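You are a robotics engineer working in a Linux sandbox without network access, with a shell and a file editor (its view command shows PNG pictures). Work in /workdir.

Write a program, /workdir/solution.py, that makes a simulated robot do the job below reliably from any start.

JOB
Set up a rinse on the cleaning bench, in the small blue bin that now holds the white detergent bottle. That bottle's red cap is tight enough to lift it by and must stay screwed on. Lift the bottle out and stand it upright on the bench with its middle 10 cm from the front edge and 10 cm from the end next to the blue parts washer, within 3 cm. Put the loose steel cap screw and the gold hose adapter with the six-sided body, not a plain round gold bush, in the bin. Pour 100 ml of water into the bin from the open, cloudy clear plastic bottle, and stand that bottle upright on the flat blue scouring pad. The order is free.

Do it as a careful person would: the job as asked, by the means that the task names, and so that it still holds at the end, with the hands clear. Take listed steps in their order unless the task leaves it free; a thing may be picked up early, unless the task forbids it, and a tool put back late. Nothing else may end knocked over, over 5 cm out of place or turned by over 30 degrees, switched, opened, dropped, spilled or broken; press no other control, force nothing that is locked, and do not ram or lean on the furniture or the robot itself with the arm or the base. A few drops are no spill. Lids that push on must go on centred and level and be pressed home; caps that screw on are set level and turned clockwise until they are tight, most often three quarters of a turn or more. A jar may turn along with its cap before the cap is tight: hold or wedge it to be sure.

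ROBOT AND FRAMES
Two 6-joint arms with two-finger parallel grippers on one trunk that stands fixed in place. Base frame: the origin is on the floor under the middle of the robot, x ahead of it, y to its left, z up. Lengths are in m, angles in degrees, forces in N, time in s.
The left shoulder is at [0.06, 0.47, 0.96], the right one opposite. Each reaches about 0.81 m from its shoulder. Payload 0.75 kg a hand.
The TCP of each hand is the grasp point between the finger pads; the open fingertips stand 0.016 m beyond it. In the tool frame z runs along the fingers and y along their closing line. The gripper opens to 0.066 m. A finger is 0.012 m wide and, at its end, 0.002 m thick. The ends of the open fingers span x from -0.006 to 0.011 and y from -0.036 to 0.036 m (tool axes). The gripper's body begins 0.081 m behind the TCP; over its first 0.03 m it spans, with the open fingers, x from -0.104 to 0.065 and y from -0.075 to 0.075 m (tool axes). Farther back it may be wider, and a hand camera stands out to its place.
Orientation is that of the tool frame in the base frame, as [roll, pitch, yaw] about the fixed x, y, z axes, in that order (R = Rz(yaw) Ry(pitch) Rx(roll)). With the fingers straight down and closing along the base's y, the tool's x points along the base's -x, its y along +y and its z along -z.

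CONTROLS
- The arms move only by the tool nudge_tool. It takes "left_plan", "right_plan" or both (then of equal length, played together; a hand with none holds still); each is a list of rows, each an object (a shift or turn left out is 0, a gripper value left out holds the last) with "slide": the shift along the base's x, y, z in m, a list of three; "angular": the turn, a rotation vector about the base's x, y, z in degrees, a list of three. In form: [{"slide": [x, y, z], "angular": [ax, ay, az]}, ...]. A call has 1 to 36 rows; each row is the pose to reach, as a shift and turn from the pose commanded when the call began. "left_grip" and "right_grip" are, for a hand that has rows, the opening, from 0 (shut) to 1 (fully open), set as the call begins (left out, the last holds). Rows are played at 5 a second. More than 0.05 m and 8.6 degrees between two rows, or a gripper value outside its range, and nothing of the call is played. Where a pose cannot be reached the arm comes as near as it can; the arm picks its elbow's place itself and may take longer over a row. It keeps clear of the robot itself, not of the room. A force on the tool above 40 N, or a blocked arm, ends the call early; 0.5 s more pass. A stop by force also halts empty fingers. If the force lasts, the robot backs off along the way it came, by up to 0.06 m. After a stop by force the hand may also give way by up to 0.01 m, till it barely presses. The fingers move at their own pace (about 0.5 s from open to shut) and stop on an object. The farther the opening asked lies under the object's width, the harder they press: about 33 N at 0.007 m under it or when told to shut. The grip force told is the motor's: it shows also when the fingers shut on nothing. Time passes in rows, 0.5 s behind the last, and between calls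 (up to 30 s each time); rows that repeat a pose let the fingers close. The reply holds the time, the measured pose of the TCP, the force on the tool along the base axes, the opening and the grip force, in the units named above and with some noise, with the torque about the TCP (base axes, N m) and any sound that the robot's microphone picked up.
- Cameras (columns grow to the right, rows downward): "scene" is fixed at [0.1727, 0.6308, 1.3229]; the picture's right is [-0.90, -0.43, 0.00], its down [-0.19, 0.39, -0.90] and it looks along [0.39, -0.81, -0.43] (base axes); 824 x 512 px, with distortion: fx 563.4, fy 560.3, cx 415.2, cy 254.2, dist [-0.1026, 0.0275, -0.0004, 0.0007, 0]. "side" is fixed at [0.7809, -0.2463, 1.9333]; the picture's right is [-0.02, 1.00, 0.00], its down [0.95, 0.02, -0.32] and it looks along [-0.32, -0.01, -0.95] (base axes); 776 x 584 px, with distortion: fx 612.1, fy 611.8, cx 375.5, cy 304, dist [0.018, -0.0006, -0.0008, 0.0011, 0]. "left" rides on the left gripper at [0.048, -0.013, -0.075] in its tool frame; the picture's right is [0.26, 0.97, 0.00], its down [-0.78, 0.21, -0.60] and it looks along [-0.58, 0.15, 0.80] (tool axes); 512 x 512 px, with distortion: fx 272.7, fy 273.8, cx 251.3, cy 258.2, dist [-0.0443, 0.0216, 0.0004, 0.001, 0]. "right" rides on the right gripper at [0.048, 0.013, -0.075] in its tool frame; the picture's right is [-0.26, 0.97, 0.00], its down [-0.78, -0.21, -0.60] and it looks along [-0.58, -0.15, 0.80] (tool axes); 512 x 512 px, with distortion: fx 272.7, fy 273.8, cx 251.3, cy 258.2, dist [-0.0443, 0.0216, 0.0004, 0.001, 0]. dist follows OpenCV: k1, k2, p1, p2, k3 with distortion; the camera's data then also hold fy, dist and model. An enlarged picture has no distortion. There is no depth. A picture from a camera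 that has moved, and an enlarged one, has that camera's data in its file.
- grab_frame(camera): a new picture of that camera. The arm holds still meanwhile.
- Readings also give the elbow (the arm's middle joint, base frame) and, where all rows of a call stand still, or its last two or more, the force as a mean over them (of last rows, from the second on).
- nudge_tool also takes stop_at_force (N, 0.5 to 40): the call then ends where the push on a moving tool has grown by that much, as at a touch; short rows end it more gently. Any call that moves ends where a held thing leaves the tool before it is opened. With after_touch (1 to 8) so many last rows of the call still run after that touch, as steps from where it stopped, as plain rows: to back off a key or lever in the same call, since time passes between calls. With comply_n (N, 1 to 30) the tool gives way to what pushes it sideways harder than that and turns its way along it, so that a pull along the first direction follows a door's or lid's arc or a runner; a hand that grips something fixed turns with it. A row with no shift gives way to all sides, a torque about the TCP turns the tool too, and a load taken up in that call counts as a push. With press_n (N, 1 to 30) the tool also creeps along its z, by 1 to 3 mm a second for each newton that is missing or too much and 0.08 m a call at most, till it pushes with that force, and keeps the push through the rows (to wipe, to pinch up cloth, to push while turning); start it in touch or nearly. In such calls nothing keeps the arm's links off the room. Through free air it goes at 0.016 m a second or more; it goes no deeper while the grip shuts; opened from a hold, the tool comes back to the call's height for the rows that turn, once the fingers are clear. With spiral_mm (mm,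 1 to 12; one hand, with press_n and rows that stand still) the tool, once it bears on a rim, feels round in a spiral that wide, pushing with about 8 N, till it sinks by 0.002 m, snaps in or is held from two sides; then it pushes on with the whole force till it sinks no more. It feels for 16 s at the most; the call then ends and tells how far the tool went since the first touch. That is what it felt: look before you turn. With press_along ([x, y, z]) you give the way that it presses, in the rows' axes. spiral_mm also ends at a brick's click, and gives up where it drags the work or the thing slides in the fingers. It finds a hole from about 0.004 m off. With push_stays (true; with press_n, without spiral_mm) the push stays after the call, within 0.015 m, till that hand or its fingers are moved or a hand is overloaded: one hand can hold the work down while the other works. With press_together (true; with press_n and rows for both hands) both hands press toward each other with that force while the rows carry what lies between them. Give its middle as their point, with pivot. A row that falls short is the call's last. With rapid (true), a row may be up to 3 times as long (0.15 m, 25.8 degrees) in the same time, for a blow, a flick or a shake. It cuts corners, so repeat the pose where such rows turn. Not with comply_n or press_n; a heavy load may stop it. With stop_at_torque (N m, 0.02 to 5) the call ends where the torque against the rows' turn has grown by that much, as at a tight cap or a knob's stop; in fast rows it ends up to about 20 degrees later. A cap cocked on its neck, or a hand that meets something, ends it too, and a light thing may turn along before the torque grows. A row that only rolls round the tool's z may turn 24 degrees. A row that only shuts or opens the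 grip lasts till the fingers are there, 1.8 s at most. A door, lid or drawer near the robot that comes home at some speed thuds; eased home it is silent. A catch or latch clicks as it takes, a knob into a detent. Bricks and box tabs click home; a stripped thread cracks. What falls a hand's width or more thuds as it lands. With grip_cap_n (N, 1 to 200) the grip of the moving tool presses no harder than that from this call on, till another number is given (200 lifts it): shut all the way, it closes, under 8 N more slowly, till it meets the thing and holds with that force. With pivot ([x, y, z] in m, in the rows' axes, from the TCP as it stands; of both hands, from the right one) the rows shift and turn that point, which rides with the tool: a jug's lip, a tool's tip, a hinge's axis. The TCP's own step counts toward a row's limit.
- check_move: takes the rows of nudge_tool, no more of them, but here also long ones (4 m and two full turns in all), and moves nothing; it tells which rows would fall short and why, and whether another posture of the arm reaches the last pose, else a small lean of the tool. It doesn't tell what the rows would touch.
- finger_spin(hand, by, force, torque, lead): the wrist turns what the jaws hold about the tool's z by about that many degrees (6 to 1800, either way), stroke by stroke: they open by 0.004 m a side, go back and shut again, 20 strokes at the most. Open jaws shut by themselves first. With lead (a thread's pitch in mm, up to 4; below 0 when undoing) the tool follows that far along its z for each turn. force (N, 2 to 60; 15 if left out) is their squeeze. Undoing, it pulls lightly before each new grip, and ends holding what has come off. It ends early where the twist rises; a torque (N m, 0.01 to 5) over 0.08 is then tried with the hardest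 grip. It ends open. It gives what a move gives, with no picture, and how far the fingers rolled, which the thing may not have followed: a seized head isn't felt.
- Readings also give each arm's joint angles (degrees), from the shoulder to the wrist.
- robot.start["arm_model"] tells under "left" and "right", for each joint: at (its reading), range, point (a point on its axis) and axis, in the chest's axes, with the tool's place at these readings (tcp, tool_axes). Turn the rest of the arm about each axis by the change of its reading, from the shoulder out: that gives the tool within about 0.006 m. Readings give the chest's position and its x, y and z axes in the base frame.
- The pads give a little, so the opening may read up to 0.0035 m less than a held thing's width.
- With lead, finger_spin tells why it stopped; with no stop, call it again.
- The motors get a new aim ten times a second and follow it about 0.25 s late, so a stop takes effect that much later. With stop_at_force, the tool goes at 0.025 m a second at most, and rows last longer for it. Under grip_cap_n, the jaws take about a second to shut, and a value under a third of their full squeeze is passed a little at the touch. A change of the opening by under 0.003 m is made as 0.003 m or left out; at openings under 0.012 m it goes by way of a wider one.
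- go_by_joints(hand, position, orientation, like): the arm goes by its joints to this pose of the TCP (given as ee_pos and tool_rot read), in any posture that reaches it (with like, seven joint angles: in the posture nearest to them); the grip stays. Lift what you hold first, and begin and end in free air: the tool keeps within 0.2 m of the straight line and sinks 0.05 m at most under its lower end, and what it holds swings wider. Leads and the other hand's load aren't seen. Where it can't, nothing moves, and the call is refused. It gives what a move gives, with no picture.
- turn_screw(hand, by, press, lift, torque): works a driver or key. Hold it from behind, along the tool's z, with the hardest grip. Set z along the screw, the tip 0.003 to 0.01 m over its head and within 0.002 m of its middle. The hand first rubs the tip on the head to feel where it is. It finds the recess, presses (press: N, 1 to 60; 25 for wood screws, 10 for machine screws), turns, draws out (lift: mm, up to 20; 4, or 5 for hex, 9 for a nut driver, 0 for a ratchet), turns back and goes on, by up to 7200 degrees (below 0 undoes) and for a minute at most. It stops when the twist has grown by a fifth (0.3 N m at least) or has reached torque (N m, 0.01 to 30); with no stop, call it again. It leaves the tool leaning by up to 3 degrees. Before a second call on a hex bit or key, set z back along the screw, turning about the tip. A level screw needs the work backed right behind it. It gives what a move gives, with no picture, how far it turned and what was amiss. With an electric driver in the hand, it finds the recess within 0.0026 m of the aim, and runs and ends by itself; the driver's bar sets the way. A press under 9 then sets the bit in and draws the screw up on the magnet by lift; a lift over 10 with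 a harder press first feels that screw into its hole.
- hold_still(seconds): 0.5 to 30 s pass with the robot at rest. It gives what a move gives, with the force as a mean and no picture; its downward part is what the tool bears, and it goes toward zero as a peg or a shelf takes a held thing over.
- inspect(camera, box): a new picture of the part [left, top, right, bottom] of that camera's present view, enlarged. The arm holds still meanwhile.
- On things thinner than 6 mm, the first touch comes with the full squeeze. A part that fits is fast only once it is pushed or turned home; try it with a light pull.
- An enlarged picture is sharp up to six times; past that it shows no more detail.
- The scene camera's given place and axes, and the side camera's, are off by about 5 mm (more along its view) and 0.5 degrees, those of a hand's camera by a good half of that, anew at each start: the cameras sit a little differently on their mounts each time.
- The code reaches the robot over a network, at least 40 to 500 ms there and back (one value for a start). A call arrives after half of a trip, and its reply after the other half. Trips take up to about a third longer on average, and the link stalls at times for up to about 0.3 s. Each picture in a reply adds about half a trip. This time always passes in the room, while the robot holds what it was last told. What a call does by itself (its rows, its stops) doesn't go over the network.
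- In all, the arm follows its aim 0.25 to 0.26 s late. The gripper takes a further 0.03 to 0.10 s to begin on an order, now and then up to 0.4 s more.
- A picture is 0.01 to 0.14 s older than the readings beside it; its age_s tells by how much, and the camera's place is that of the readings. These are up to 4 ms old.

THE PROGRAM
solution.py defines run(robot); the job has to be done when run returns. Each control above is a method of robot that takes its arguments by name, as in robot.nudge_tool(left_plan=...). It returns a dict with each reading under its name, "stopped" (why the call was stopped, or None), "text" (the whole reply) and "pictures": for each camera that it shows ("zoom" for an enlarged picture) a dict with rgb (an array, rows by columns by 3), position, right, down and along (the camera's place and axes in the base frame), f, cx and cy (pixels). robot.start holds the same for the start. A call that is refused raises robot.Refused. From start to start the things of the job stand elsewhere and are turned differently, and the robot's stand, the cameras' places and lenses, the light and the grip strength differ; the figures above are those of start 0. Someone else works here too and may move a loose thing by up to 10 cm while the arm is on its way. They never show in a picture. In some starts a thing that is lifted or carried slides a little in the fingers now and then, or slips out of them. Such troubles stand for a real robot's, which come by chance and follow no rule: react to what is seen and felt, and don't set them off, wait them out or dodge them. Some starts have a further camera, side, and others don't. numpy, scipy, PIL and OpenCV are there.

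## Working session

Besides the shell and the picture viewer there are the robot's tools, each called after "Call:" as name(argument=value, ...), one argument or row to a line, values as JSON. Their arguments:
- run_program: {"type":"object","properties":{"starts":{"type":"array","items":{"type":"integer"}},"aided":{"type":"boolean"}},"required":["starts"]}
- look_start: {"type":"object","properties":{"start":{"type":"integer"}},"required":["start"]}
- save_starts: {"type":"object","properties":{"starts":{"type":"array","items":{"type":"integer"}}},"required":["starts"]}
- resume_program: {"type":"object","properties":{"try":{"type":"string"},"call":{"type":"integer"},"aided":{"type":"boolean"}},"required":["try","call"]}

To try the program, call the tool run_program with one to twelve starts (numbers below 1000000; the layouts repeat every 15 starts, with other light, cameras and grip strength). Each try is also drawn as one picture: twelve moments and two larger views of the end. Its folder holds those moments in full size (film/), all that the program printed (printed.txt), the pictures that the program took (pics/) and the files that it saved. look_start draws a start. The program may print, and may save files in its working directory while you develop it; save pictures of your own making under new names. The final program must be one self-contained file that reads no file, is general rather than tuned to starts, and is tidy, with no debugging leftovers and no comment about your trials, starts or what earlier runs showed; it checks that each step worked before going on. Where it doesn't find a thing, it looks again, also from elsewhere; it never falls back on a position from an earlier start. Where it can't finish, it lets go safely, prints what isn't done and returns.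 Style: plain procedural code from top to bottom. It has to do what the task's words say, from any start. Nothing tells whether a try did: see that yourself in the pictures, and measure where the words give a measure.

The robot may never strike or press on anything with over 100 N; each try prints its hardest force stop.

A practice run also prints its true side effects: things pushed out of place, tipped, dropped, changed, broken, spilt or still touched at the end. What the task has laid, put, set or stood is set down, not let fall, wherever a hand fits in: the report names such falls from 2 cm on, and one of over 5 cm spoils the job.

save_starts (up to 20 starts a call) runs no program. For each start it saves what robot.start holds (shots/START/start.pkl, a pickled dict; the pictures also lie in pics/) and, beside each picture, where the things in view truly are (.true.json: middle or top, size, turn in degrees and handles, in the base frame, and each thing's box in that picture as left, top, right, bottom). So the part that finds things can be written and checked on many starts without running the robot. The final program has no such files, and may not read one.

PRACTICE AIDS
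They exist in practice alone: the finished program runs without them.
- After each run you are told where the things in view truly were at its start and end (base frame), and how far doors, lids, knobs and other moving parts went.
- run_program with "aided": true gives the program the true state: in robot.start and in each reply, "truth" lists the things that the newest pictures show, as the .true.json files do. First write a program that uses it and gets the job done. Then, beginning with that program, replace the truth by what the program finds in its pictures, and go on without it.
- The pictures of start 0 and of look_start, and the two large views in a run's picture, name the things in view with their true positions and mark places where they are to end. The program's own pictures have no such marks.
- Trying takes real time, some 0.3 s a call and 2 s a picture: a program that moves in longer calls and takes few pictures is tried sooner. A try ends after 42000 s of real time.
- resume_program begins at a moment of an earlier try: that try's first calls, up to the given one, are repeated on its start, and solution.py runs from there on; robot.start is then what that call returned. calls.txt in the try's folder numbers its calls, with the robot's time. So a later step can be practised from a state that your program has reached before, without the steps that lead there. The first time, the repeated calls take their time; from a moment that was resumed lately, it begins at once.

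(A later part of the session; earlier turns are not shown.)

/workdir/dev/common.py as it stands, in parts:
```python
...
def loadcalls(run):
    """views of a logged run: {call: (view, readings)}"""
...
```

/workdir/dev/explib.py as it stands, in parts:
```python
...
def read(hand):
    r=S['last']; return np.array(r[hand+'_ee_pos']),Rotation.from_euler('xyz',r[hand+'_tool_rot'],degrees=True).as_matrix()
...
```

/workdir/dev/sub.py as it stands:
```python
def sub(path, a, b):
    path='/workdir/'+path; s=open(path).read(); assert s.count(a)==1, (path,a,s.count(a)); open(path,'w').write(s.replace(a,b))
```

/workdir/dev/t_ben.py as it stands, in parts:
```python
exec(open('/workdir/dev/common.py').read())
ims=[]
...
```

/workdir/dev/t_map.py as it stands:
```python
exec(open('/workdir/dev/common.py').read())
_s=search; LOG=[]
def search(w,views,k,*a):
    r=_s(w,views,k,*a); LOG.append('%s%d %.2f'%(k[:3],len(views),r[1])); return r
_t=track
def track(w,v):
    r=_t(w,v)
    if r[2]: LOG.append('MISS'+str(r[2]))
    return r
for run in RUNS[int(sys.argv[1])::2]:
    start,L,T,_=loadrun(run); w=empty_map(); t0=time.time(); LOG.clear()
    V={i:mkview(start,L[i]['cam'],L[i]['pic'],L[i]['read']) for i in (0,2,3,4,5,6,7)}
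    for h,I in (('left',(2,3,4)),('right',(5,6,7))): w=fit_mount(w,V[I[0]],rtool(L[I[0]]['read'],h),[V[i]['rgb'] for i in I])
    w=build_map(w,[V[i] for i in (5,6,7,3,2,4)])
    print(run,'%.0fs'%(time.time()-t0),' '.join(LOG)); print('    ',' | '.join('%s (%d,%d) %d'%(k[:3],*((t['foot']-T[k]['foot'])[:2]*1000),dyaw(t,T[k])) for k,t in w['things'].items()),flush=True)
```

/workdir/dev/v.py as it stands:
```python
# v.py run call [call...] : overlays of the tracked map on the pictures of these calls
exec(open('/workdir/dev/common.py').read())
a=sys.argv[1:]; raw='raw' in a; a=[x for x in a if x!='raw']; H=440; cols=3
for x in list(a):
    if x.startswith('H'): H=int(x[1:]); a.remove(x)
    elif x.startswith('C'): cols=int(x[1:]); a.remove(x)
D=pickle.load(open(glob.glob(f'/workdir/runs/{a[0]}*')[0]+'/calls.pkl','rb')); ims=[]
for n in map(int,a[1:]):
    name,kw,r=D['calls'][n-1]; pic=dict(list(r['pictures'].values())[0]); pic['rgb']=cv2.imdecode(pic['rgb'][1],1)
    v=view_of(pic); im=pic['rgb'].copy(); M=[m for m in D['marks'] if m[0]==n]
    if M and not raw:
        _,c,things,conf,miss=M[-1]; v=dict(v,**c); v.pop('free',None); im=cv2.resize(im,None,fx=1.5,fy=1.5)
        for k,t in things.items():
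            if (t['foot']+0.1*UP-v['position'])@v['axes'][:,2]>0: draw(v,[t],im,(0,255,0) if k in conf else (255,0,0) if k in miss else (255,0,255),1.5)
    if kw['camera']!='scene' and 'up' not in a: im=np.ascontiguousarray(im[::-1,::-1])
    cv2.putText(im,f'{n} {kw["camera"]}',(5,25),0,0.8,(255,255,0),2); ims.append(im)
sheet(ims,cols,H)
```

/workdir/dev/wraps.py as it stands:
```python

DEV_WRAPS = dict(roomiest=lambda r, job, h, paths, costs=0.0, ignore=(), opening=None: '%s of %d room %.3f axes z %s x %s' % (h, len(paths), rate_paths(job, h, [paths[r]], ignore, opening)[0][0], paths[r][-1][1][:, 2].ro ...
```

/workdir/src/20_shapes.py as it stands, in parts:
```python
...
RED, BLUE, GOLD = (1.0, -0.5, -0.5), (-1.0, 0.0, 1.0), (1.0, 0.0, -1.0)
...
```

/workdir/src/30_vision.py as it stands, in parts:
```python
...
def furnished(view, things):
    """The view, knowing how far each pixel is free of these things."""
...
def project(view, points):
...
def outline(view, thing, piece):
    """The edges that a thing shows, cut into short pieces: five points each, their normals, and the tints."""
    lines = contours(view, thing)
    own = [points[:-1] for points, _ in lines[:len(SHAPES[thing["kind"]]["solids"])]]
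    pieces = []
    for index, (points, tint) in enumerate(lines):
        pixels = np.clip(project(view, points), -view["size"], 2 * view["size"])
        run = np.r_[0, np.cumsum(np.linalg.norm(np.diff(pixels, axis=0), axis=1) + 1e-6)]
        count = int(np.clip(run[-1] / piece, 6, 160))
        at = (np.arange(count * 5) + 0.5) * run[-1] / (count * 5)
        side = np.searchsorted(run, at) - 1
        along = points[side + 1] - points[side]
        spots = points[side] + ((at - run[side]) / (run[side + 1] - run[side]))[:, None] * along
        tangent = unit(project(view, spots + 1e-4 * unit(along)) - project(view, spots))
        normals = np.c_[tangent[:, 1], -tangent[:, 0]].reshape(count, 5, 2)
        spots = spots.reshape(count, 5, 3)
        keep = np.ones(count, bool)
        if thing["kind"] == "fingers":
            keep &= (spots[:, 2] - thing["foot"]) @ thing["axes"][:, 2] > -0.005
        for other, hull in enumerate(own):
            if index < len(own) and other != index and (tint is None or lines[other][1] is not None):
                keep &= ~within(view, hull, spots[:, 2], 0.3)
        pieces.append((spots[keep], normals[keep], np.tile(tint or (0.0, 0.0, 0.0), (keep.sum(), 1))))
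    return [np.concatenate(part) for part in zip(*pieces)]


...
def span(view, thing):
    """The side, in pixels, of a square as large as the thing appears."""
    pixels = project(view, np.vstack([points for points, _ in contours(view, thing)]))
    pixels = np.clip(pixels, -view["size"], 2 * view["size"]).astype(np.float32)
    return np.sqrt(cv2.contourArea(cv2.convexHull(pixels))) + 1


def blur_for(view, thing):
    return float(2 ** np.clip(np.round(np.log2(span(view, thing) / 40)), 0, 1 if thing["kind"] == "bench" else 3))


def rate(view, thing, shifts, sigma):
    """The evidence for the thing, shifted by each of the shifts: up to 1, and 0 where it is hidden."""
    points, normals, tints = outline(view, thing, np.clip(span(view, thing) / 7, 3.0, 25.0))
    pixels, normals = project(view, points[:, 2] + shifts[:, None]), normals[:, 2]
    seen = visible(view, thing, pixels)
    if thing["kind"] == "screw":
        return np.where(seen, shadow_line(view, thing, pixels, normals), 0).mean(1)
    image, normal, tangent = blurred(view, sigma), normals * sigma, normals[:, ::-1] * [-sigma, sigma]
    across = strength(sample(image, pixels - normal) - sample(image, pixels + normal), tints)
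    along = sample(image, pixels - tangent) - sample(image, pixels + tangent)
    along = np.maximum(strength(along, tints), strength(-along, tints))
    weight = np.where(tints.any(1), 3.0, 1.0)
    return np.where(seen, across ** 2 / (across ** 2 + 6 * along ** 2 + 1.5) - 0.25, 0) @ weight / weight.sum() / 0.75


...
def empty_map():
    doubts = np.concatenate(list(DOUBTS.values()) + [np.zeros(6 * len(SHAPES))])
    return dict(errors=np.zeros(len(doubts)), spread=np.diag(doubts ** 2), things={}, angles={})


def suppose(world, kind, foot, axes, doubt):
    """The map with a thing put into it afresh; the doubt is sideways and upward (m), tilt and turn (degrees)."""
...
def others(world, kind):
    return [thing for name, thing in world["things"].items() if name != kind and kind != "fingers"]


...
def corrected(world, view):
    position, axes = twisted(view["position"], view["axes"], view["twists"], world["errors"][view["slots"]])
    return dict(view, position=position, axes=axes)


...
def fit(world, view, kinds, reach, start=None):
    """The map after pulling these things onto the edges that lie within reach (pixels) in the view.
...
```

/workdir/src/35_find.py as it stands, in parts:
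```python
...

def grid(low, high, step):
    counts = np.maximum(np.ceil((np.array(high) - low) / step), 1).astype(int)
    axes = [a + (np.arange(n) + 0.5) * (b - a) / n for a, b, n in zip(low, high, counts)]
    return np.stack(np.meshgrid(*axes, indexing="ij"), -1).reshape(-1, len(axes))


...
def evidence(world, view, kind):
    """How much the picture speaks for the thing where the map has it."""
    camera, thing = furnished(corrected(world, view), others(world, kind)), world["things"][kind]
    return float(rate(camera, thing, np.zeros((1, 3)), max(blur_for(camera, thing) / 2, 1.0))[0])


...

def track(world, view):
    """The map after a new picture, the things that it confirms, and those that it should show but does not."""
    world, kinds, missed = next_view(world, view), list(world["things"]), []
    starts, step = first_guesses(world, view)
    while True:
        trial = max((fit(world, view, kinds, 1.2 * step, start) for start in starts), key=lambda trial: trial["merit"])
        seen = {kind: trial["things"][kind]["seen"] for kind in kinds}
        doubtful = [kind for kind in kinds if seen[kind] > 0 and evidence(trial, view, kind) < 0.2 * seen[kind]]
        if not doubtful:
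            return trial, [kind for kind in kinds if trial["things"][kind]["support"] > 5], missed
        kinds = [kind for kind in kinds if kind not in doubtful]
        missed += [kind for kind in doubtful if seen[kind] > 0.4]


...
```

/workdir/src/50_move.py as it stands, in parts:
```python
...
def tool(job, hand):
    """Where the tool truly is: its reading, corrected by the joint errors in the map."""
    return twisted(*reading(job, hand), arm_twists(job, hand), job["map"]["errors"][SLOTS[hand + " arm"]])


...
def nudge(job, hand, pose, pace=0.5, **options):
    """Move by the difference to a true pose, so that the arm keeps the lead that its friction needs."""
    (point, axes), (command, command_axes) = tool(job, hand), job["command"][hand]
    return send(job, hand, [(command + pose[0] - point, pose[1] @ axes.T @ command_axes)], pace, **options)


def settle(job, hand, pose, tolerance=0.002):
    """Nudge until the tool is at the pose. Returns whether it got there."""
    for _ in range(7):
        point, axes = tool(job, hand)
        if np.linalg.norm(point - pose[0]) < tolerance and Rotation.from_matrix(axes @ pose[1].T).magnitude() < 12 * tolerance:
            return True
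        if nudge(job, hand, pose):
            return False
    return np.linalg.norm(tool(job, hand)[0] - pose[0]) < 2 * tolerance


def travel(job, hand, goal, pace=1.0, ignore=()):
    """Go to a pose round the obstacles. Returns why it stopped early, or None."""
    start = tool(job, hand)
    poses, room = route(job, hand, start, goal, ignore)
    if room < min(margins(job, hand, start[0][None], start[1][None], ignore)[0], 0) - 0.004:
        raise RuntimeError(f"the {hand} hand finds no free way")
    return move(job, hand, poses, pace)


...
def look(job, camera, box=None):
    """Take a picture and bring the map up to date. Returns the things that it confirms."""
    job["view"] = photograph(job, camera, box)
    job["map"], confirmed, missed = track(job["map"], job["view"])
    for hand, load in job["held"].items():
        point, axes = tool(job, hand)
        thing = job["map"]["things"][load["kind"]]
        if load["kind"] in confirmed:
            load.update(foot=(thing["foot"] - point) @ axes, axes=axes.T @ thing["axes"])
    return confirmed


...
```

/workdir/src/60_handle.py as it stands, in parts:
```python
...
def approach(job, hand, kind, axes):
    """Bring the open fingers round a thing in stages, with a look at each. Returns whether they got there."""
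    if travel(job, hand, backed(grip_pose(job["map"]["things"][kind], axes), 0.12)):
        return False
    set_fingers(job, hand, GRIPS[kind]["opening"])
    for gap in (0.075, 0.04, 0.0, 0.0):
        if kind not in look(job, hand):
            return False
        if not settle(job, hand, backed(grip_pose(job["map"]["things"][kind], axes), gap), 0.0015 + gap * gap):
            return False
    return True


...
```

```bash
cd /workdir; awk '$1>=55' runs/011_start3/dev.txt | cut -c1-170 | grep -v '^  '; python dev/v.py 011 $(grep 'track left' runs/011_start3/dev.txt | awk '$1>50{print $1}' | tail -4) H380 C4
```

```text
55   r nudge 5  t104 [0.3463 0.0969 1.043 ] q [ 70  24  85 -79  22  88] F [ 7. 18. -3.] w 0.0656 0.0  
56 track right det(390,150,-0|21|t0) pad(575,138,-1|170|t0) sup [33, 9] strain 1 [1.5s]
56 route right room 0.040 via [[0.32, -0.1, 1.12]] [0.4s]
57   r nudge 11  t109 [ 0.3149 -0.0983  1.1046] q [54  6 76  3 80 -1] F [-0.  1. -8.] w 0.0656 0.0  
58 track right det(390,150,0|22|t0) bin(502,-110,0|-0|t0) ada(316,106,0|7|t0) pad(575,138,-1|170|t0) ben(292,252,-1|-0|t0) wat(463,21,1|0|t0) scr(349,-77,-0|79|t0) sup [2
58 route right room 0.062 via [[0.3, -0.36, 1.17]] [0.4s]
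59   r nudge 9  t113 [ 0.3063 -0.3493  1.1695] q [ 24 -25  96   4  90  -2] F [10.  6.  9.] w 0.0656 0.1  
60 track scene det(390,150,0|23|t0) bin(502,-110,0|-0|t0) ada(316,106,0|7|t0) pad(575,138,-1|170|t0) wat(463,21,1|0|t0) sup [42, 16, 14, 48, 45] strain 1 MISSED ['bench']
60 route left room 0.069 via [[0.25, 0.05, 1.13]] [0.4s]
61   l nudge 8  t116 [0.2521 0.0553 1.1316] q [ 64 -12 105   3  32   1] F [-0. -1.  6.] w 0.066 0.0  
62   l go_by 0  t118 [0.2696 0.0271 1.2414] q [ 65 -12 112   0 -17   3] F [  6. -10.   6.] w 0.066 0.1  
62 roomiest left of 30 room 0.037 axes z [0.98 0.17 0.  ] x [ 0.  0. -1.] [0.0s]
62 route left room 0.028 via [[0.35, 0.0, 0.99]] [0.4s]
63   l nudge 13  t121 [0.3497 0.0035 0.9756] q [ 80  44  77  90 -89 -58] F [-3. 18.  3.] w 0.066 0.1  
64   l nudge 3 {'left_grip': 1.0} t122 [0.3502 0.0034 0.9751] q [ 79  44  76  90 -89 -58] F [-3. 18.  3.] w 0.066 0.0  
65 track left det(390,149,0|24|t0) wat(463,21,1|10|t0) sup [24, 46] strain 2 [1.0s]
66   l nudge 3  t125 [0.3943 0.0117 0.9768] q [ 74  45  75  88 -86 -58] F [-7. 19.  4.] w 0.066 0.1  
66 settle True err [ 0.2  2.4 -1.2] [ 0.7 -0.   0.9] [0.0s]
67 track left det(390,150,0|22|t0) wat(463,21,1|10|t0) sup [10, 49] strain 2 [0.2s]
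68   l nudge 3  t126 [0.427  0.0152 0.9691] q [ 71  47  74  86 -82 -56] F [-8. 19.  4.] w 0.066 0.0  
68 settle True err [-0.6 -0.2 -0.7] [-0.1  0.1 -0.1] [0.0s]
69 track left wat(463,21,1|10|t0) sup [64] strain 1 [0.4s]
70   l nudge 3  t128 [0.4676 0.0212 0.9593] q [ 66  49  70  84 -78 -56] F [-10.  18.   5.] w 0.066 0.1  
71   l nudge 1  t129 [0.4679 0.0211 0.9591] q [ 66  49  70  84 -78 -57] F [-7. 16.  3.] w 0.066 0.0  
72   l nudge 1  t130 [0.4671 0.0208 0.9594] q [ 66  49  70  84 -78 -57] F [ 4. -5.  1.] w 0.066 0.1  
73   l nudge 1  t130 [0.4655 0.021  0.9576] q [ 67  49  71  84 -78 -57] F [  6. -11.  -0.] w 0.066 0.1  
74   l nudge 1  t131 [0.4651 0.0228 0.9569] q [ 67  49  71  84 -78 -57] F [ 2. -1. -1.] w 0.066 0.0  
75   l nudge 1  t132 [0.4649 0.0234 0.9564] q [ 67  49  71  84 -78 -57] F [-2.  5. -3.] w 0.066 0.1  
76   l nudge 1  t133 [0.4651 0.0226 0.9566] q [ 67  49  71  84 -78 -57] F [-5.  9. -3.] w 0.066 0.2  
76 settle False err [-0.8  0.7 -3.3] [0.3 0.2 0.1] [0.0s]
76 Traceback (most recent call last):
RuntimeError: no hold
```

View /workdir/dev/m1.png

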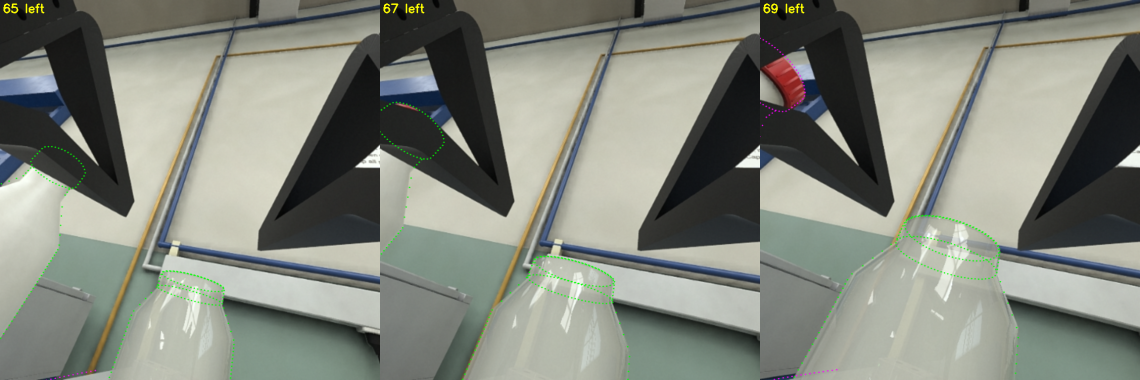

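```bash
cd /workdir; python - <<'E'
exec(open('dev/sub.py').read())
s=open('src/50_move.py').read(); i=s.index('def settle('); j=s.index('def travel(')
s=s[:i]+'''def settle(job, hand, pose, slack):
    """Nudge until the tool is within the slack (m) of the pose, and half of it in height. Returns whether it got there."""
    for tries in range(12):
        point, axes = tool(job, hand)
        miss = (pose[0] - point) / [slack, slack, slack / 2]
        askew = Rotation.from_matrix(axes @ pose[1].T).magnitude() > 0.035
        if np.abs(miss).max() < 1 + 0.06 * tries and not askew:
            return True
        if nudge(job, hand, (np.where(np.abs(miss) > 0.4, pose[0], point), pose[1] if askew or not tries else axes)):
            break
    return False


'''+s[j:]
open('src/50_move.py','w').write(s)
sub('src/60_handle.py','gap), 0.0015 + gap * gap)','gap), 0.003 + gap * gap)')
sub('src/30_vision.py','''        pixels = np.clip(project(view, points), -view["size"], 2 * view["size"])
        run =''','''        pixels = 700 * points if thing["kind"] == "bench" else np.clip(project(view, points), -view["size"], 2 * view["size"])
        run =''')
sub('src/30_vision.py','np.where(tints.any(1), 3.0, 1.0)','np.where((tints == RED).all(1), 3.0, 1.0)')
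E
dev/build.sh dev/wraps.py dev/x_water.py;  (python dev/t_map.py 0 & python dev/t_map.py 1; wait) | cut -c1-170; echo "011_start3 62" > dev/resume.txt
```

```text
1168 solution.py
007_start18 42s det1 0.83 bin1 0.64 ada1 0.71 pad1 0.28 pad1 0.48 pad1 0.31 pad1 0.91 ben6 2.81 wat6 2.05 scr6 2.28
     det (2,0) 0 | bin (0,0) 0 | ada (1,2) -3 | pad (4,2) 0 | ben (0,3) 0 | wat (2,0) 0 | scr (-1,0) 5
006_start3 42s det1 0.82 bin1 0.68 ada1 0.70 pad1 0.28 pad1 0.49 pad1 0.31 pad1 0.91 ben6 2.95 wat6 2.20 scr6 2.33
     det (3,-1) 0 | bin (1,-1) 0 | ada (2,1) 0 | pad (5,1) 0 | ben (1,2) 0 | wat (3,0) 0 | scr (0,-1) 5
007_start7 41s det1 0.87 bin1 0.74 ada1 0.77 pad1 0.27 pad1 0.36 pad1 0.30 pad1 0.88 ben6 3.09 wat6 1.32 scr6 2.14
     det (1,1) 0 | bin (2,2) 0 | ada (3,4) 2 | pad (6,1) 0 | ben (2,4) 0 | wat (3,1) 0 | scr (0,4) -2
007_start1 43s det1 0.79 bin1 0.50 ada1 0.70 pad1 0.36 pad1 0.22 pad1 0.37 pad1 0.43 pad1 0.40 pad1 0.62 ben6 3.25 wat6 2.29 scr6 1.65
     det (-2,3) 0 | bin (-2,4) 0 | ada (-3,3) -2 | pad (-1,7) 0 | ben (-7,6) 0 | wat (-2,5) 0 | scr (-2,4) -2
007_start41 42s det1 0.79 bin1 0.70 ada1 0.75 pad1 0.44 pad1 0.23 pad1 0.49 pad1 0.67 ben6 2.89 wat6 2.57 scr6 2.39
     det (0,-2) 0 | bin (0,-1) 0 | ada (0,0) 1 | pad (2,-1) 0 | ben (1,1) 0 | wat (1,0) 0 | scr (0,2) 0
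007_start11 40s det1 0.81 bin1 0.69 ada1 0.74 pad1 0.44 pad1 0.23 pad1 0.51 ben6 3.01 wat6 2.54 scr6 1.67
     det (-2,-3) 0 | bin (-3,-2) 0 | ada (-1,0) 1 | pad (0,-1) -1 | ben (-1,2) 0 | wat (0,-1) 0 | scr (-4,2) -9
```

Call:
resume_program(
  try="011_start3",
  call=62,
  aided=true,
)

```text
start 3: the program ran to its end; ended at 118 s after 0 calls; force stops 0; side effects: none; picture: runs/012_start3/film.png
truly, at the start (base frame, m): detergent bottle middle [0.5, -0.109, 0.918], turned 90.0 degrees; cleaning bench top top [0.46, 0.05, 0.82], turned -90.0 degrees; hose adapter middle [0.314, 0.105, 0.839], turned -53.0 degrees; parts bin middle [0.5, -0.109, 0.85], turned 90.0 degrees; kit screw middle [0.35, -0.076, 0.829], turned 76.0 degrees; catch bottle middle [0.46, 0.021, 0.891], turned 90.0 degrees; scouring pad middle [0.571, 0.138, 0.825], turned -10.0 degrees; detergent bottle cap middle [0.5, -0.109, 1.021], turned 90.0 degrees; ultrasonic bath power switch middle [0.357, -0.25, 0.88], turned to -0.0 degrees (shut 0.0, open 90.0); ultrasonic bath time dial middle [0.357, -0.34, 0.88], turned to -0.0 degrees (shut 0.0, open 120.0); ultrasonic bath start button middle [0.36, -0.41, 0.868], slid to -0.0 (shut 0.0, open 0.004)
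truly, at the end (base frame, m): detergent bottle middle [0.388, 0.151, 0.915], turned 113.0 degrees; cleaning bench top top [0.46, 0.05, 0.82], turned -90.0 degrees; hose adapter middle [0.314, 0.105, 0.839], turned -53.0 degrees; parts bin middle [0.5, -0.109, 0.85], turned 90.0 degrees; kit screw middle [0.35, -0.076, 0.829], turned 76.0 degrees; catch bottle middle [0.46, 0.021, 0.891], turned 90.0 degrees; scouring pad middle [0.571, 0.138, 0.825], turned -10.0 degrees; detergent bottle cap middle [0.388, 0.151, 1.018], turned 113.0 degrees; ultrasonic bath time dial middle [0.357, -0.34, 0.88], turned to -0.0 degrees (shut 0.0, open 120.0); ultrasonic bath power switch middle [0.357, -0.25, 0.88], turned to -0.0 degrees (shut 0.0, open 90.0); ultrasonic bath start button middle [0.36, -0.41, 0.868], slid to -0.0 (shut 0.0, open 0.004); drying oven power switch middle [0.477, -0.62, 0.882], turned to -0.0 degrees (shut 0.0, open 90.0)
truly, parts that move: ultrasonic bath power switch turns from 0 (shut) to 90 (open) degrees: -0 at the start, -0 to -0 on the way, -0 at the end; ultrasonic bath time dial turns from 0 (shut) to 120 (open) degrees: -0 at the start, -0 to -0 on the way, -0 at the end; ultrasonic bath start button slides from 0 (shut) to 4 (open) mm: -0 at the start, -0 to -0 on the way, -0 at the end; drying oven power switch turns from 0 (shut) to 90 (open) degrees: -0 at the start, -0 to -0 on the way, -0 at the end; cleaning bench clean rag drawer slides from 0 (shut) to 336 (open) mm: -0 at the start, -0 to -0 on the way, -0 at the end
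Traceback (most recent call last):
  File "solution.py", line 1164, in run
    try: _run(p)
         ~~~~^^^
  File "solution.py", line 1085, in run
    stand_detergent(job)
    ~~~~~~~~~~~~~~~^^^^^
  File "solution.py", line 1008, in stand_detergent
    raise RuntimeError("no hold")
RuntimeError: no hold
```

```bash
cd /workdir; rm -f dev/resume.txt
```

```text
(no output)
```

Call:
run_program(
  starts=[3],
  aided=true,
)

```text
start 3: the program ran to its end; ended at 126 s after 69 calls; force stops 0; side effects: none; picture: runs/013_start3/film.png
truly, at the start (base frame, m): detergent bottle middle [0.5, -0.109, 0.918], turned 90.0 degrees; cleaning bench top top [0.46, 0.05, 0.82], turned -90.0 degrees; hose adapter middle [0.314, 0.105, 0.839], turned -53.0 degrees; parts bin middle [0.5, -0.109, 0.85], turned 90.0 degrees; kit screw middle [0.35, -0.076, 0.829], turned 76.0 degrees; catch bottle middle [0.46, 0.021, 0.891], turned 90.0 degrees; scouring pad middle [0.571, 0.138, 0.825], turned -10.0 degrees; detergent bottle cap middle [0.5, -0.109, 1.021], turned 90.0 degrees; ultrasonic bath power switch middle [0.357, -0.25, 0.88], turned to -0.0 degrees (shut 0.0, open 90.0); ultrasonic bath time dial middle [0.357, -0.34, 0.88], turned to -0.0 degrees (shut 0.0, open 120.0); ultrasonic bath start button middle [0.36, -0.41, 0.868], slid to -0.0 (shut 0.0, open 0.004)
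truly, at the end (base frame, m): detergent bottle middle [0.39, 0.154, 0.915], turned 114.0 degrees; cleaning bench top top [0.46, 0.05, 0.82], turned -90.0 degrees; hose adapter middle [0.314, 0.105, 0.839], turned -53.0 degrees; parts bin middle [0.5, -0.109, 0.85], turned 90.0 degrees; kit screw middle [0.35, -0.076, 0.829], turned 76.0 degrees; catch bottle middle [0.46, 0.021, 0.891], turned 90.0 degrees; scouring pad middle [0.571, 0.138, 0.825], turned -10.0 degrees; detergent bottle cap middle [0.39, 0.154, 1.018], turned 114.0 degrees; oily valve block middle [0.71, -0.003, 0.845], turned -95.0 degrees; oily valve block middle [0.711, 0.107, 0.845], turned -94.0 degrees; ultrasonic bath time dial middle [0.357, -0.34, 0.88], turned to -0.0 degrees (shut 0.0, open 120.0); ultrasonic bath power switch middle [0.357, -0.25, 0.88], turned to -0.0 degrees (shut 0.0, open 90.0); ultrasonic bath start button middle [0.36, -0.41, 0.868], slid to -0.0 (shut 0.0, open 0.004); oily bearing cover middle [0.85, 0.071, 0.836], turned -90.0 degrees; cleaning bench clean rag drawer middle [0.448, -0.3, 0.696], slid to -0.0 (shut 0.0, open 0.336); drying oven power switch middle [0.477, -0.62, 0.882], turned to -0.0 degrees (shut 0.0, open 90.0)
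truly, parts that move: ultrasonic bath power switch turns from 0 (shut) to 90 (open) degrees: -0 at the start, -0 to -0 on the way, -0 at the end; ultrasonic bath time dial turns from 0 (shut) to 120 (open) degrees: -0 at the start, -0 to -0 on the way, -0 at the end; ultrasonic bath start button slides from 0 (shut) to 4 (open) mm: -0 at the start, -0 to -0 on the way, -0 at the end; drying oven power switch turns from 0 (shut) to 90 (open) degrees: -0 at the start, -0 to -0 on the way, -0 at the end; cleaning bench clean rag drawer slides from 0 (shut) to 336 (open) mm: -0 at the start, -0 to -0 on the way, -0 at the end
Traceback (most recent call last):
  File "solution.py", line 1164, in run
    try: _run(p)
         ~~~~^^^
  File "solution.py", line 1086, in run
    take_water_bottle(job)
    ~~~~~~~~~~~~~~~~~^^^^^
  File "solution.py", line 1044, in take_water_bottle
    raise RuntimeError("no hold")
RuntimeError: no hold
```

```bash
cd /workdir; awk '$1>=62' runs/013_start3/dev.txt | cut -c1-170 | grep -v '^  '; python dev/v.py 013 $(grep 'track left' runs/013_start3/dev.txt | awk '$1>50{print $1}' | tail -2) H520 C4
```

```text
62 track left det(391,154,1|27|t0) wat(462,23,1|10|t0) sup [8, 48] strain 1 [0.1s]
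63   l nudge 3  t122 [0.4267 0.0163 0.98  ] q [ 71  45  74  86 -81 -56] F [-4.  6.  3.] w 0.066 0.1  
64   l nudge 1  t123 [0.4266 0.0156 0.976 ] q [ 71  46  74  86 -81 -55] F [-2.  3.  4.] w 0.066 0.0  
65   l nudge 1  t124 [0.4272 0.0157 0.9708] q [ 71  46  74  86 -81 -54] F [-1.  0.  4.] w 0.066 0.2  
65 settle True err [-0.6 -0.4  0.4] [-1.5 -0.4 -0.5] [0.0s]
66 track left wat(462,23,1|10|t0) sup [63] strain -3 [0.2s]
67   l nudge 3  t125 [0.4647 0.0247 0.9562] q [ 66  49  72  84 -78 -56] F [-9. 18.  4.] w 0.066 0.0  
68   l nudge 1  t126 [0.4667 0.0217 0.9599] q [ 66  49  71  84 -78 -57] F [-8. 19.  3.] w 0.066 0.1  
68 settle True err [ 0.9 -0.7 -0.2] [0.2 0.1 0.1] [0.0s]
69 track left  sup [] strain 0 [0.8s]
69 Traceback (most recent call last):
RuntimeError: no hold
```

View /workdir/dev/m1.png

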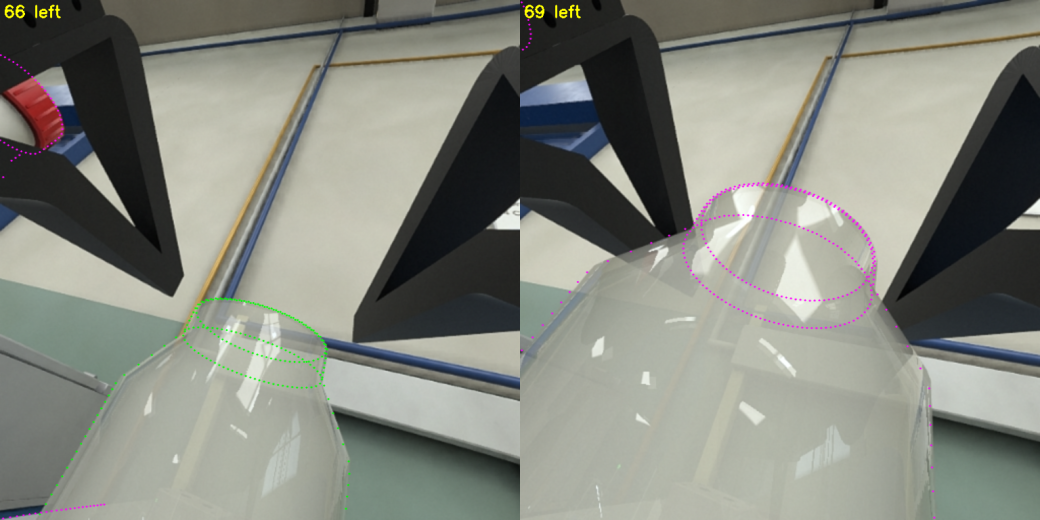

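```bash
cd /workdir; cat > dev/t_ev.py <<'E'
exec(open('/workdir/dev/common.py').read())
rng=np.random.default_rng(0); R={}
for run in sys.argv[1:]:
  D,start,V,get=loadcalls(run)
  M={m[0]:m for m in D['marks'] if m[0] in V}
  for n,(_,c,things,conf,miss) in M.items():
    v=dict(get(n)[0],**c)
    w=empty_map(); w['spread']*=0.003
    for k,t in things.items(): w=suppose(w,k,t['foot'],t['axes'],[.001,.0005,.2,1])
    for k,t in things.items():
        if k=='bench': continue
        for trial in range(4):
            a=rng.uniform(0,7); d=rng.uniform(.025,.08)*np.array([np.cos(a),np.sin(a),0])*(trial>0)
            w1=fit(suppose(w,k,t['foot']+d,t['axes'],[.002,.0005,.2,1]),v,[k],10); t1=w1['things'][k]
            if t1['seen']==0: continue
            now=corrected(w1,v); N=len(outline(now,t1,np.clip(span(now,t1)/12,4,14))[0])*t1['seen']
            if N<8: continue
            cam=furnished(now,others(w1,k))
            R.setdefault((k,trial>0),[]).append((evidence(w1,v,k)/t1['seen'],t1['support']/N,rate(cam,t1,np.zeros((1,3)),1.0)[0]/t1['seen']))
for key in sorted(R):
    a=np.array(R[key]); p=[0,5,25,50] if not key[1] else [50,90,97,100]
    print('%-13s'%key[0],'moved' if key[1] else 'true ',len(a),'| ev',np.percentile(a[:,0],p).round(2),'| sup',np.percentile(a[:,1],p).round(2),'| ev1',np.percentile(a[:,2],p).round(2))
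E
python dev/t_ev.py 013 011
```

```text
adapter       true  10 | ev [0.73 0.73 0.74 0.74] | sup [0.77 0.77 0.89 0.9 ] | ev1 [0.73 0.73 0.74 0.74]
adapter       moved 29 | ev [-0.33 -0.15 -0.13 -0.13] | sup [0.01 0.19 0.22 0.25] | ev1 [-0.33 -0.15 -0.13 -0.13]
bin           true  10 | ev [0.89 0.9  0.92 0.94] | sup [0.92 0.92 0.92 0.93] | ev1 [0.86 0.88 0.91 0.93]
bin           moved 28 | ev [-0.18  0.06  0.11  0.22] | sup [0.1  0.3  0.35 0.44] | ev1 [-0.19  0.06  0.11  0.22]
detergent     true  34 | ev [0.51 0.52 0.57 0.66] | sup [0.51 0.53 0.56 0.76] | ev1 [0.47 0.5  0.55 0.63]
detergent     moved 100 | ev [-0.14  0.15  0.33  0.76] | sup [0.31 0.41 0.48 0.57] | ev1 [-0.18  0.04  0.15  0.4 ]
pad           true  11 | ev [0.84 0.85 0.85 0.86] | sup [0.88 0.89 0.94 0.94] | ev1 [0.84 0.85 0.85 0.86]
pad           moved 31 | ev [-0.31  0.37  0.41  0.41] | sup [0.05 0.52 0.57 0.58] | ev1 [-0.31  0.37  0.41  0.41]
screw         true  6 | ev [0.1  0.11 0.15 0.22] | sup [0.33 0.34 0.38 0.4 ] | ev1 [0.1  0.11 0.15 0.22]
screw         moved 18 | ev [-0.15 -0.02 -0.01 -0.  ] | sup [0.19 0.33 0.41 0.42] | ev1 [-0.15 -0.02 -0.01 -0.  ]
water bottle  true  17 | ev [0.15 0.21 0.4  0.41] | sup [0.5  0.57 0.71 0.73] | ev1 [0.15 0.33 0.41 0.43]
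water bottle  moved 60 | ev [-0.01  0.25  0.38  0.55] | sup [0.4  0.52 0.57 0.6 ] | ev1 [-0.03  0.16  0.23  0.32]
```

```bash
cd /workdir; python - <<'E'
exec(open('dev/sub.py').read())
sub('src/35_find.py','''    camera, thing = furnished(corrected(world, view), others(world, kind)), world["things"][kind]
    return float(rate(camera, thing, np.zeros((1, 3)), max(blur_for(camera, thing) / 2, 1.0))[0])''','''    camera = furnished(corrected(world, view), others(world, kind))
    return float(rate(camera, world["things"][kind], np.zeros((1, 3)), 1.0)[0])''')
sub('src/35_find.py','''def track(world, view):
    """The map after a new picture, the things that it confirms, and those that it should show but does not."""''','''def track(world, view, sure=()):
    """The map after a new picture, the things that it confirms, and those that it should show but does not."""''')
sub('src/35_find.py','''if seen[kind] > 0 and evidence(trial, view, kind) < 0.2 * seen[kind]]''','''if seen[kind] > 0 and kind not in sure and evidence(trial, view, kind) < PROOF[kind] * seen[kind]]''')
sub('src/35_find.py','''def grid(''','''# The evidence that a thing in full view gives at the least.
PROOF = {"detergent": 0.28, "water bottle": 0.18, "bin": 0.35, "pad": 0.48, "adapter": 0.3, "screw": 0.08, "bench": 0.2}


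def grid(''')
sub('src/50_move.py','track(job["map"], job["view"])','track(job["map"], job["view"], [load["kind"] for load in job["held"].values()])')
sub('src/60_handle.py','''    for gap in (0.075, 0.04, 0.0, 0.0):
        if kind not in look(job, hand):
            return False
''','''    for before, gap in ((0.12, 0.075), (0.075, 0.04), (0.04, 0.0), (0.0, 0.0)):
        if kind not in look(job, hand) and before:
            return False
''')
E
dev/build.sh dev/wraps.py dev/x_water.py
```

```text
1172 solution.py
```

Call:
run_program(
  starts=[3],
  aided=true,
)

```text
start 3: the program ran to its end; ended at 237 s after 130 calls; force stops 0; side effects: catch bottle is still touched; something was spilt; picture: runs/014_start3/film.png
truly, at the start (base frame, m): detergent bottle middle [0.5, -0.109, 0.918], turned 90.0 degrees; cleaning bench top top [0.46, 0.05, 0.82], turned -90.0 degrees; hose adapter middle [0.314, 0.105, 0.839], turned -53.0 degrees; parts bin middle [0.5, -0.109, 0.85], turned 90.0 degrees; kit screw middle [0.35, -0.076, 0.829], turned 76.0 degrees; catch bottle middle [0.46, 0.021, 0.891], turned 90.0 degrees; scouring pad middle [0.571, 0.138, 0.825], turned -10.0 degrees; detergent bottle cap middle [0.5, -0.109, 1.021], turned 90.0 degrees; ultrasonic bath power switch middle [0.357, -0.25, 0.88], turned to -0.0 degrees (shut 0.0, open 90.0); ultrasonic bath time dial middle [0.357, -0.34, 0.88], turned to -0.0 degrees (shut 0.0, open 120.0); ultrasonic bath start button middle [0.36, -0.41, 0.868], slid to -0.0 (shut 0.0, open 0.004)
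truly, at the end (base frame, m): detergent bottle middle [0.389, 0.153, 0.915], turned 114.0 degrees; cleaning bench top top [0.46, 0.05, 0.82], turned -90.0 degrees; hose adapter middle [0.314, 0.105, 0.839], turned -53.0 degrees; parts bin middle [0.5, -0.109, 0.85], turned 90.0 degrees; kit screw middle [0.35, -0.076, 0.829], turned 76.0 degrees; catch bottle middle [0.484, -0.091, 0.969], turned 62.0 degrees; scouring pad middle [0.571, 0.138, 0.825], turned -10.0 degrees; ultrasonic bath power switch middle [0.357, -0.25, 0.88], turned to -0.0 degrees (shut 0.0, open 90.0); detergent bottle cap middle [0.389, 0.153, 1.018], turned 114.0 degrees; oily valve block middle [0.71, -0.003, 0.845], turned -95.0 degrees; ultrasonic bath time dial middle [0.357, -0.34, 0.88], turned to -0.0 degrees (shut 0.0, open 120.0); oily valve block middle [0.711, 0.107, 0.845], turned -94.0 degrees; ultrasonic bath start button middle [0.36, -0.41, 0.868], slid to -0.0 (shut 0.0, open 0.004); oily bush middle [0.771, -0.29, 0.835], turned -93.0 degrees; cleaning bench clean rag drawer middle [0.448, -0.3, 0.696], slid to -0.0 (shut 0.0, open 0.336); oily bush middle [0.77, -0.349, 0.835], turned -75.0 degrees
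truly, parts that move: ultrasonic bath power switch turns from 0 (shut) to 90 (open) degrees: -0 at the start, -0 to -0 on the way, -0 at the end; ultrasonic bath time dial turns from 0 (shut) to 120 (open) degrees: -0 at the start, -0 to -0 on the way, -0 at the end; ultrasonic bath start button slides from 0 (shut) to 4 (open) mm: -0 at the start, -0 to -0 on the way, -0 at the end; drying oven power switch turns from 0 (shut) to 90 (open) degrees: -0 at the start, -0 to -0 on the way, -0 at the end; cleaning bench clean rag drawer slides from 0 (shut) to 336 (open) mm: -0 at the start, -0 to -0 on the way, -0 at the end
```

```bash
cd /workdir; awk '$1>=69' runs/014_start3/dev.txt | grep -v '^  ' | grep -v track | cut -c1-150; python - <<'E'
import pickle
D=pickle.load(open('/workdir/runs/014_start3/calls.pkl','rb'))
for n,(name,kw,r) in enumerate(D['calls'],1):
    for t in r.get('truth') or []:
        if n>68 and t['name']=='catch bottle' and name=='inspect': print(n,kw['camera'],{k:v for k,v in t.items() if k in('centre','tilt')})
E
```

```text
69   l nudge 3  t131 [0.4686 0.0173 1.0485] q [ 66  42  66  87 -76 -72] F [ -1.   2. -11.] w 0.052 21.9  
71 roomiest left of 90 room 0.026 axes z [ 0.93 -0.36 -0.  ] x [ 0.36  0.93 -0.01] [0.2s]
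71 POUR [ 0.4774 -0.1102  0.9503] -20
71 route left room 0.034 via [[0.48, -0.03, 1.06], [0.49, -0.09, 1.06]] [0.4s]
72   l nudge 11  t136 [ 0.4846 -0.0856  1.0811] q [ 64  43  58  81 -45 -73] F [-13.  22.  -3.] w 0.052 22.0  
72 OUTLOOK [17.7261 25.      0.38  ] 0.06873155806141781 -0.03198096711655721
72 route right room 0.069 via [[0.24, -0.16, 1.11]] [0.5s]
73   r nudge 14  t140 [ 0.2313 -0.1651  1.1079] q [ 81 -18 110 -40  70  70] F [-1. -7. -2.] w 0.066 0.1  
73 ROOM (array([0.0259]), array([3.5596]))
75 SHOT before right wat(476,-77,119|-20|t1) tilt 0.72
77 SHOT before scene wat(475,-78,120|-20|t1) tilt 0.85
78   l nudge 16  t146 [ 0.4927 -0.1017  1.0286] q [  64   50   54   79  -44 -127] F [-9. 19. -1.] w 0.052 22.7  
79   l nudge 14  t150 [ 0.4916 -0.1043  1.018 ] q [  64   51   54   78  -45 -134] F [-8. 19. -0.] w 0.052 22.8  
81 SHOT at 66 right wat(525,26,141|-20|t66) tilt 66.37
82   r hold_ 0  t154 [ 0.2312 -0.1636  1.108 ] q [ 81 -18 109 -40  70  70] F [ 0. -4. -0.] w 0.066 0.1  
84 SHOT at 66 scene wat(532,27,141|-21|t65) tilt 64.69
85   l nudge 18  t159 [ 0.4922 -0.1024  1.0388] q [ 64  49  52  85 -44 -79] F [ 14. -28.  -7.] w 0.052 22.5  
86   r hold_ 0  t161 [ 0.2309 -0.1632  1.1076] q [ 81 -18 109 -40  70  71] F [-1. -3.  0.] w 0.066 0.0  
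88 SHOT after 66 right wat(488,-88,68|-20|t5) tilt 5.26
90 SHOT after 66 scene wat(485,-89,69|-23|t5) tilt 5.15
91   l nudge 16  t167 [ 0.4865 -0.106   1.0658] q [  65   51   47   84  -48 -134] F [-4. 15.  0.] w 0.052 22.1  
92   l nudge 25  t172 [ 0.4831 -0.1115  1.0162] q [  66   54   50   76  -50 -138] F [-6. 15.  2.] w 0.052 22.4  
94 SHOT at 72 right wat(528,29,150|-22|t73) tilt 72.86
95   r hold_ 0  t176 [ 0.2309 -0.1628  1.1072] q [ 81 -18 109 -40  70  71] F [ 0. -2.  1.] w 0.066 0.1  
97 SHOT at 72 scene wat(523,26,150|-20|t70) tilt 70.39
98   l nudge 20  t182 [ 0.4929 -0.0999  1.039 ] q [ 65  51  48  87 -48 -82] F [ 10. -22.  -8.] w 0.052 22.6  
99   r hold_ 0  t184 [ 0.231  -0.1627  1.1071] q [ 81 -17 109 -40  70  71] F [-0. -2. -0.] w 0.066 0.1  
101 SHOT after 72 right wat(483,-89,70|-20|t3) tilt 3.10
103 SHOT after 72 scene wat(485,-89,70|-19|t3) tilt 3.24
104   l nudge 16  t190 [ 0.4898 -0.1062  1.0647] q [  65   52   44   86  -49 -137] F [-5. 14.  1.] w 0.052 21.9  
105   l nudge 31  t197 [ 0.4868 -0.1132  1.0062] q [  66   57   47   78  -50 -145] F [-1.  8.  2.] w 0.052 21.8  
107 SHOT at 76 right wat(528,31,151|-19|t79) tilt 78.81
108   r hold_ 0  t201 [ 0.2311 -0.1625  1.1068] q [ 81 -17 109 -40  70  71] F [-0. -1.  0.] w 0.066 0.1  
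110 SHOT at 76 scene wat(525,32,154|-18|t76) tilt 75.87
111   l nudge 21  t206 [ 0.4927 -0.101   1.0418] q [ 64  50  49  87 -46 -81] F [ 11. -25.  -7.] w 0.052 22.1  
112   r hold_ 0  t208 [ 0.2311 -0.1625  1.1067] q [ 81 -17 109 -40  70  71] F [-1. -0.  0.] w 0.066 0.0  
114 SHOT after 76 right wat(486,-85,78|-19|t5) tilt 5.02
116 SHOT after 76 scene wat(481,-86,79|-22|t5) tilt 4.97
117   l nudge 17  t214 [ 0.4852 -0.1068  1.0579] q [  65   51   49   76  -49 -130] F [ 2. -5.  3.] w 0.052 22.1  
118   l nudge 36  t222 [ 0.481  -0.1114  0.9862] q [  65   56   55   67  -50 -138] F [-6. 14.  2.] w 0.052 22.5  
119   l nudge 2  t223 [ 0.4808 -0.1114  0.9817] q [  65   56   55   67  -50 -139] F [-6. 16.  1.] w 0.052 22.0  
121 SHOT at 80 right wat(528,24,146|-21|t81) tilt 80.92
122   r hold_ 0  t228 [ 0.231  -0.1626  1.1064] q [ 81 -17 109 -40  70  71] F [ 1. -1.  0.] w 0.066 0.0  
124 SHOT at 80 scene wat(530,28,143|-22|t82) tilt 81.75
125   l nudge 22  t233 [ 0.4922 -0.0977  1.038 ] q [ 65  50  50  87 -48 -81] F [ 14. -30.  -7.] w 0.052 22.2  
126   r hold_ 0  t235 [ 0.231  -0.1626  1.1064] q [ 81 -17 109 -40  70  71] F [-0. -1. -1.] w 0.066 0.1  
128 SHOT after 80 right wat(489,-84,70|-20|t2) tilt 1.54
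130 SHOT after 80 scene wat(485,-86,71|-20|t1) tilt 1.45
75 right {'centre': [0.48, -0.084, 1.01], 'tilt': 1}
77 scene {'centre': [0.48, -0.084, 1.01], 'tilt': 1}
81 right {'centre': [0.508, -0.043, 0.989], 'tilt': 66}
84 scene {'centre': [0.507, -0.043, 0.988], 'tilt': 66}
88 right {'centre': [0.484, -0.095, 0.969], 'tilt': 6}
90 scene {'centre': [0.484, -0.095, 0.969], 'tilt': 6}
94 right {'centre': [0.499, -0.047, 0.992], 'tilt': 72}
97 scene {'centre': [0.498, -0.047, 0.992], 'tilt': 72}
101 right {'centre': [0.484, -0.093, 0.968], 'tilt': 6}
103 scene {'centre': [0.484, -0.093, 0.968], 'tilt': 6}
107 right {'centre': [0.502, -0.047, 0.989], 'tilt': 77}
110 scene {'centre': [0.502, -0.047, 0.987], 'tilt': 77}
114 right {'centre': [0.484, -0.095, 0.971], 'tilt': 5}
116 scene {'centre': [0.484, -0.095, 0.972], 'tilt': 5}
121 right {'centre': [0.501, -0.045, 0.971], 'tilt': 83}
124 scene {'centre': [0.501, -0.045, 0.971], 'tilt': 83}
128 right {'centre': [0.484, -0.091, 0.968], 'tilt': 6}
130 scene {'centre': [0.484, -0.091, 0.969], 'tilt': 6}
```

```bash
cd /workdir; python dev/v.py 014 raw 81 94 107 121 84 97 110 124 H400 C4
```

```text
(no output)
```

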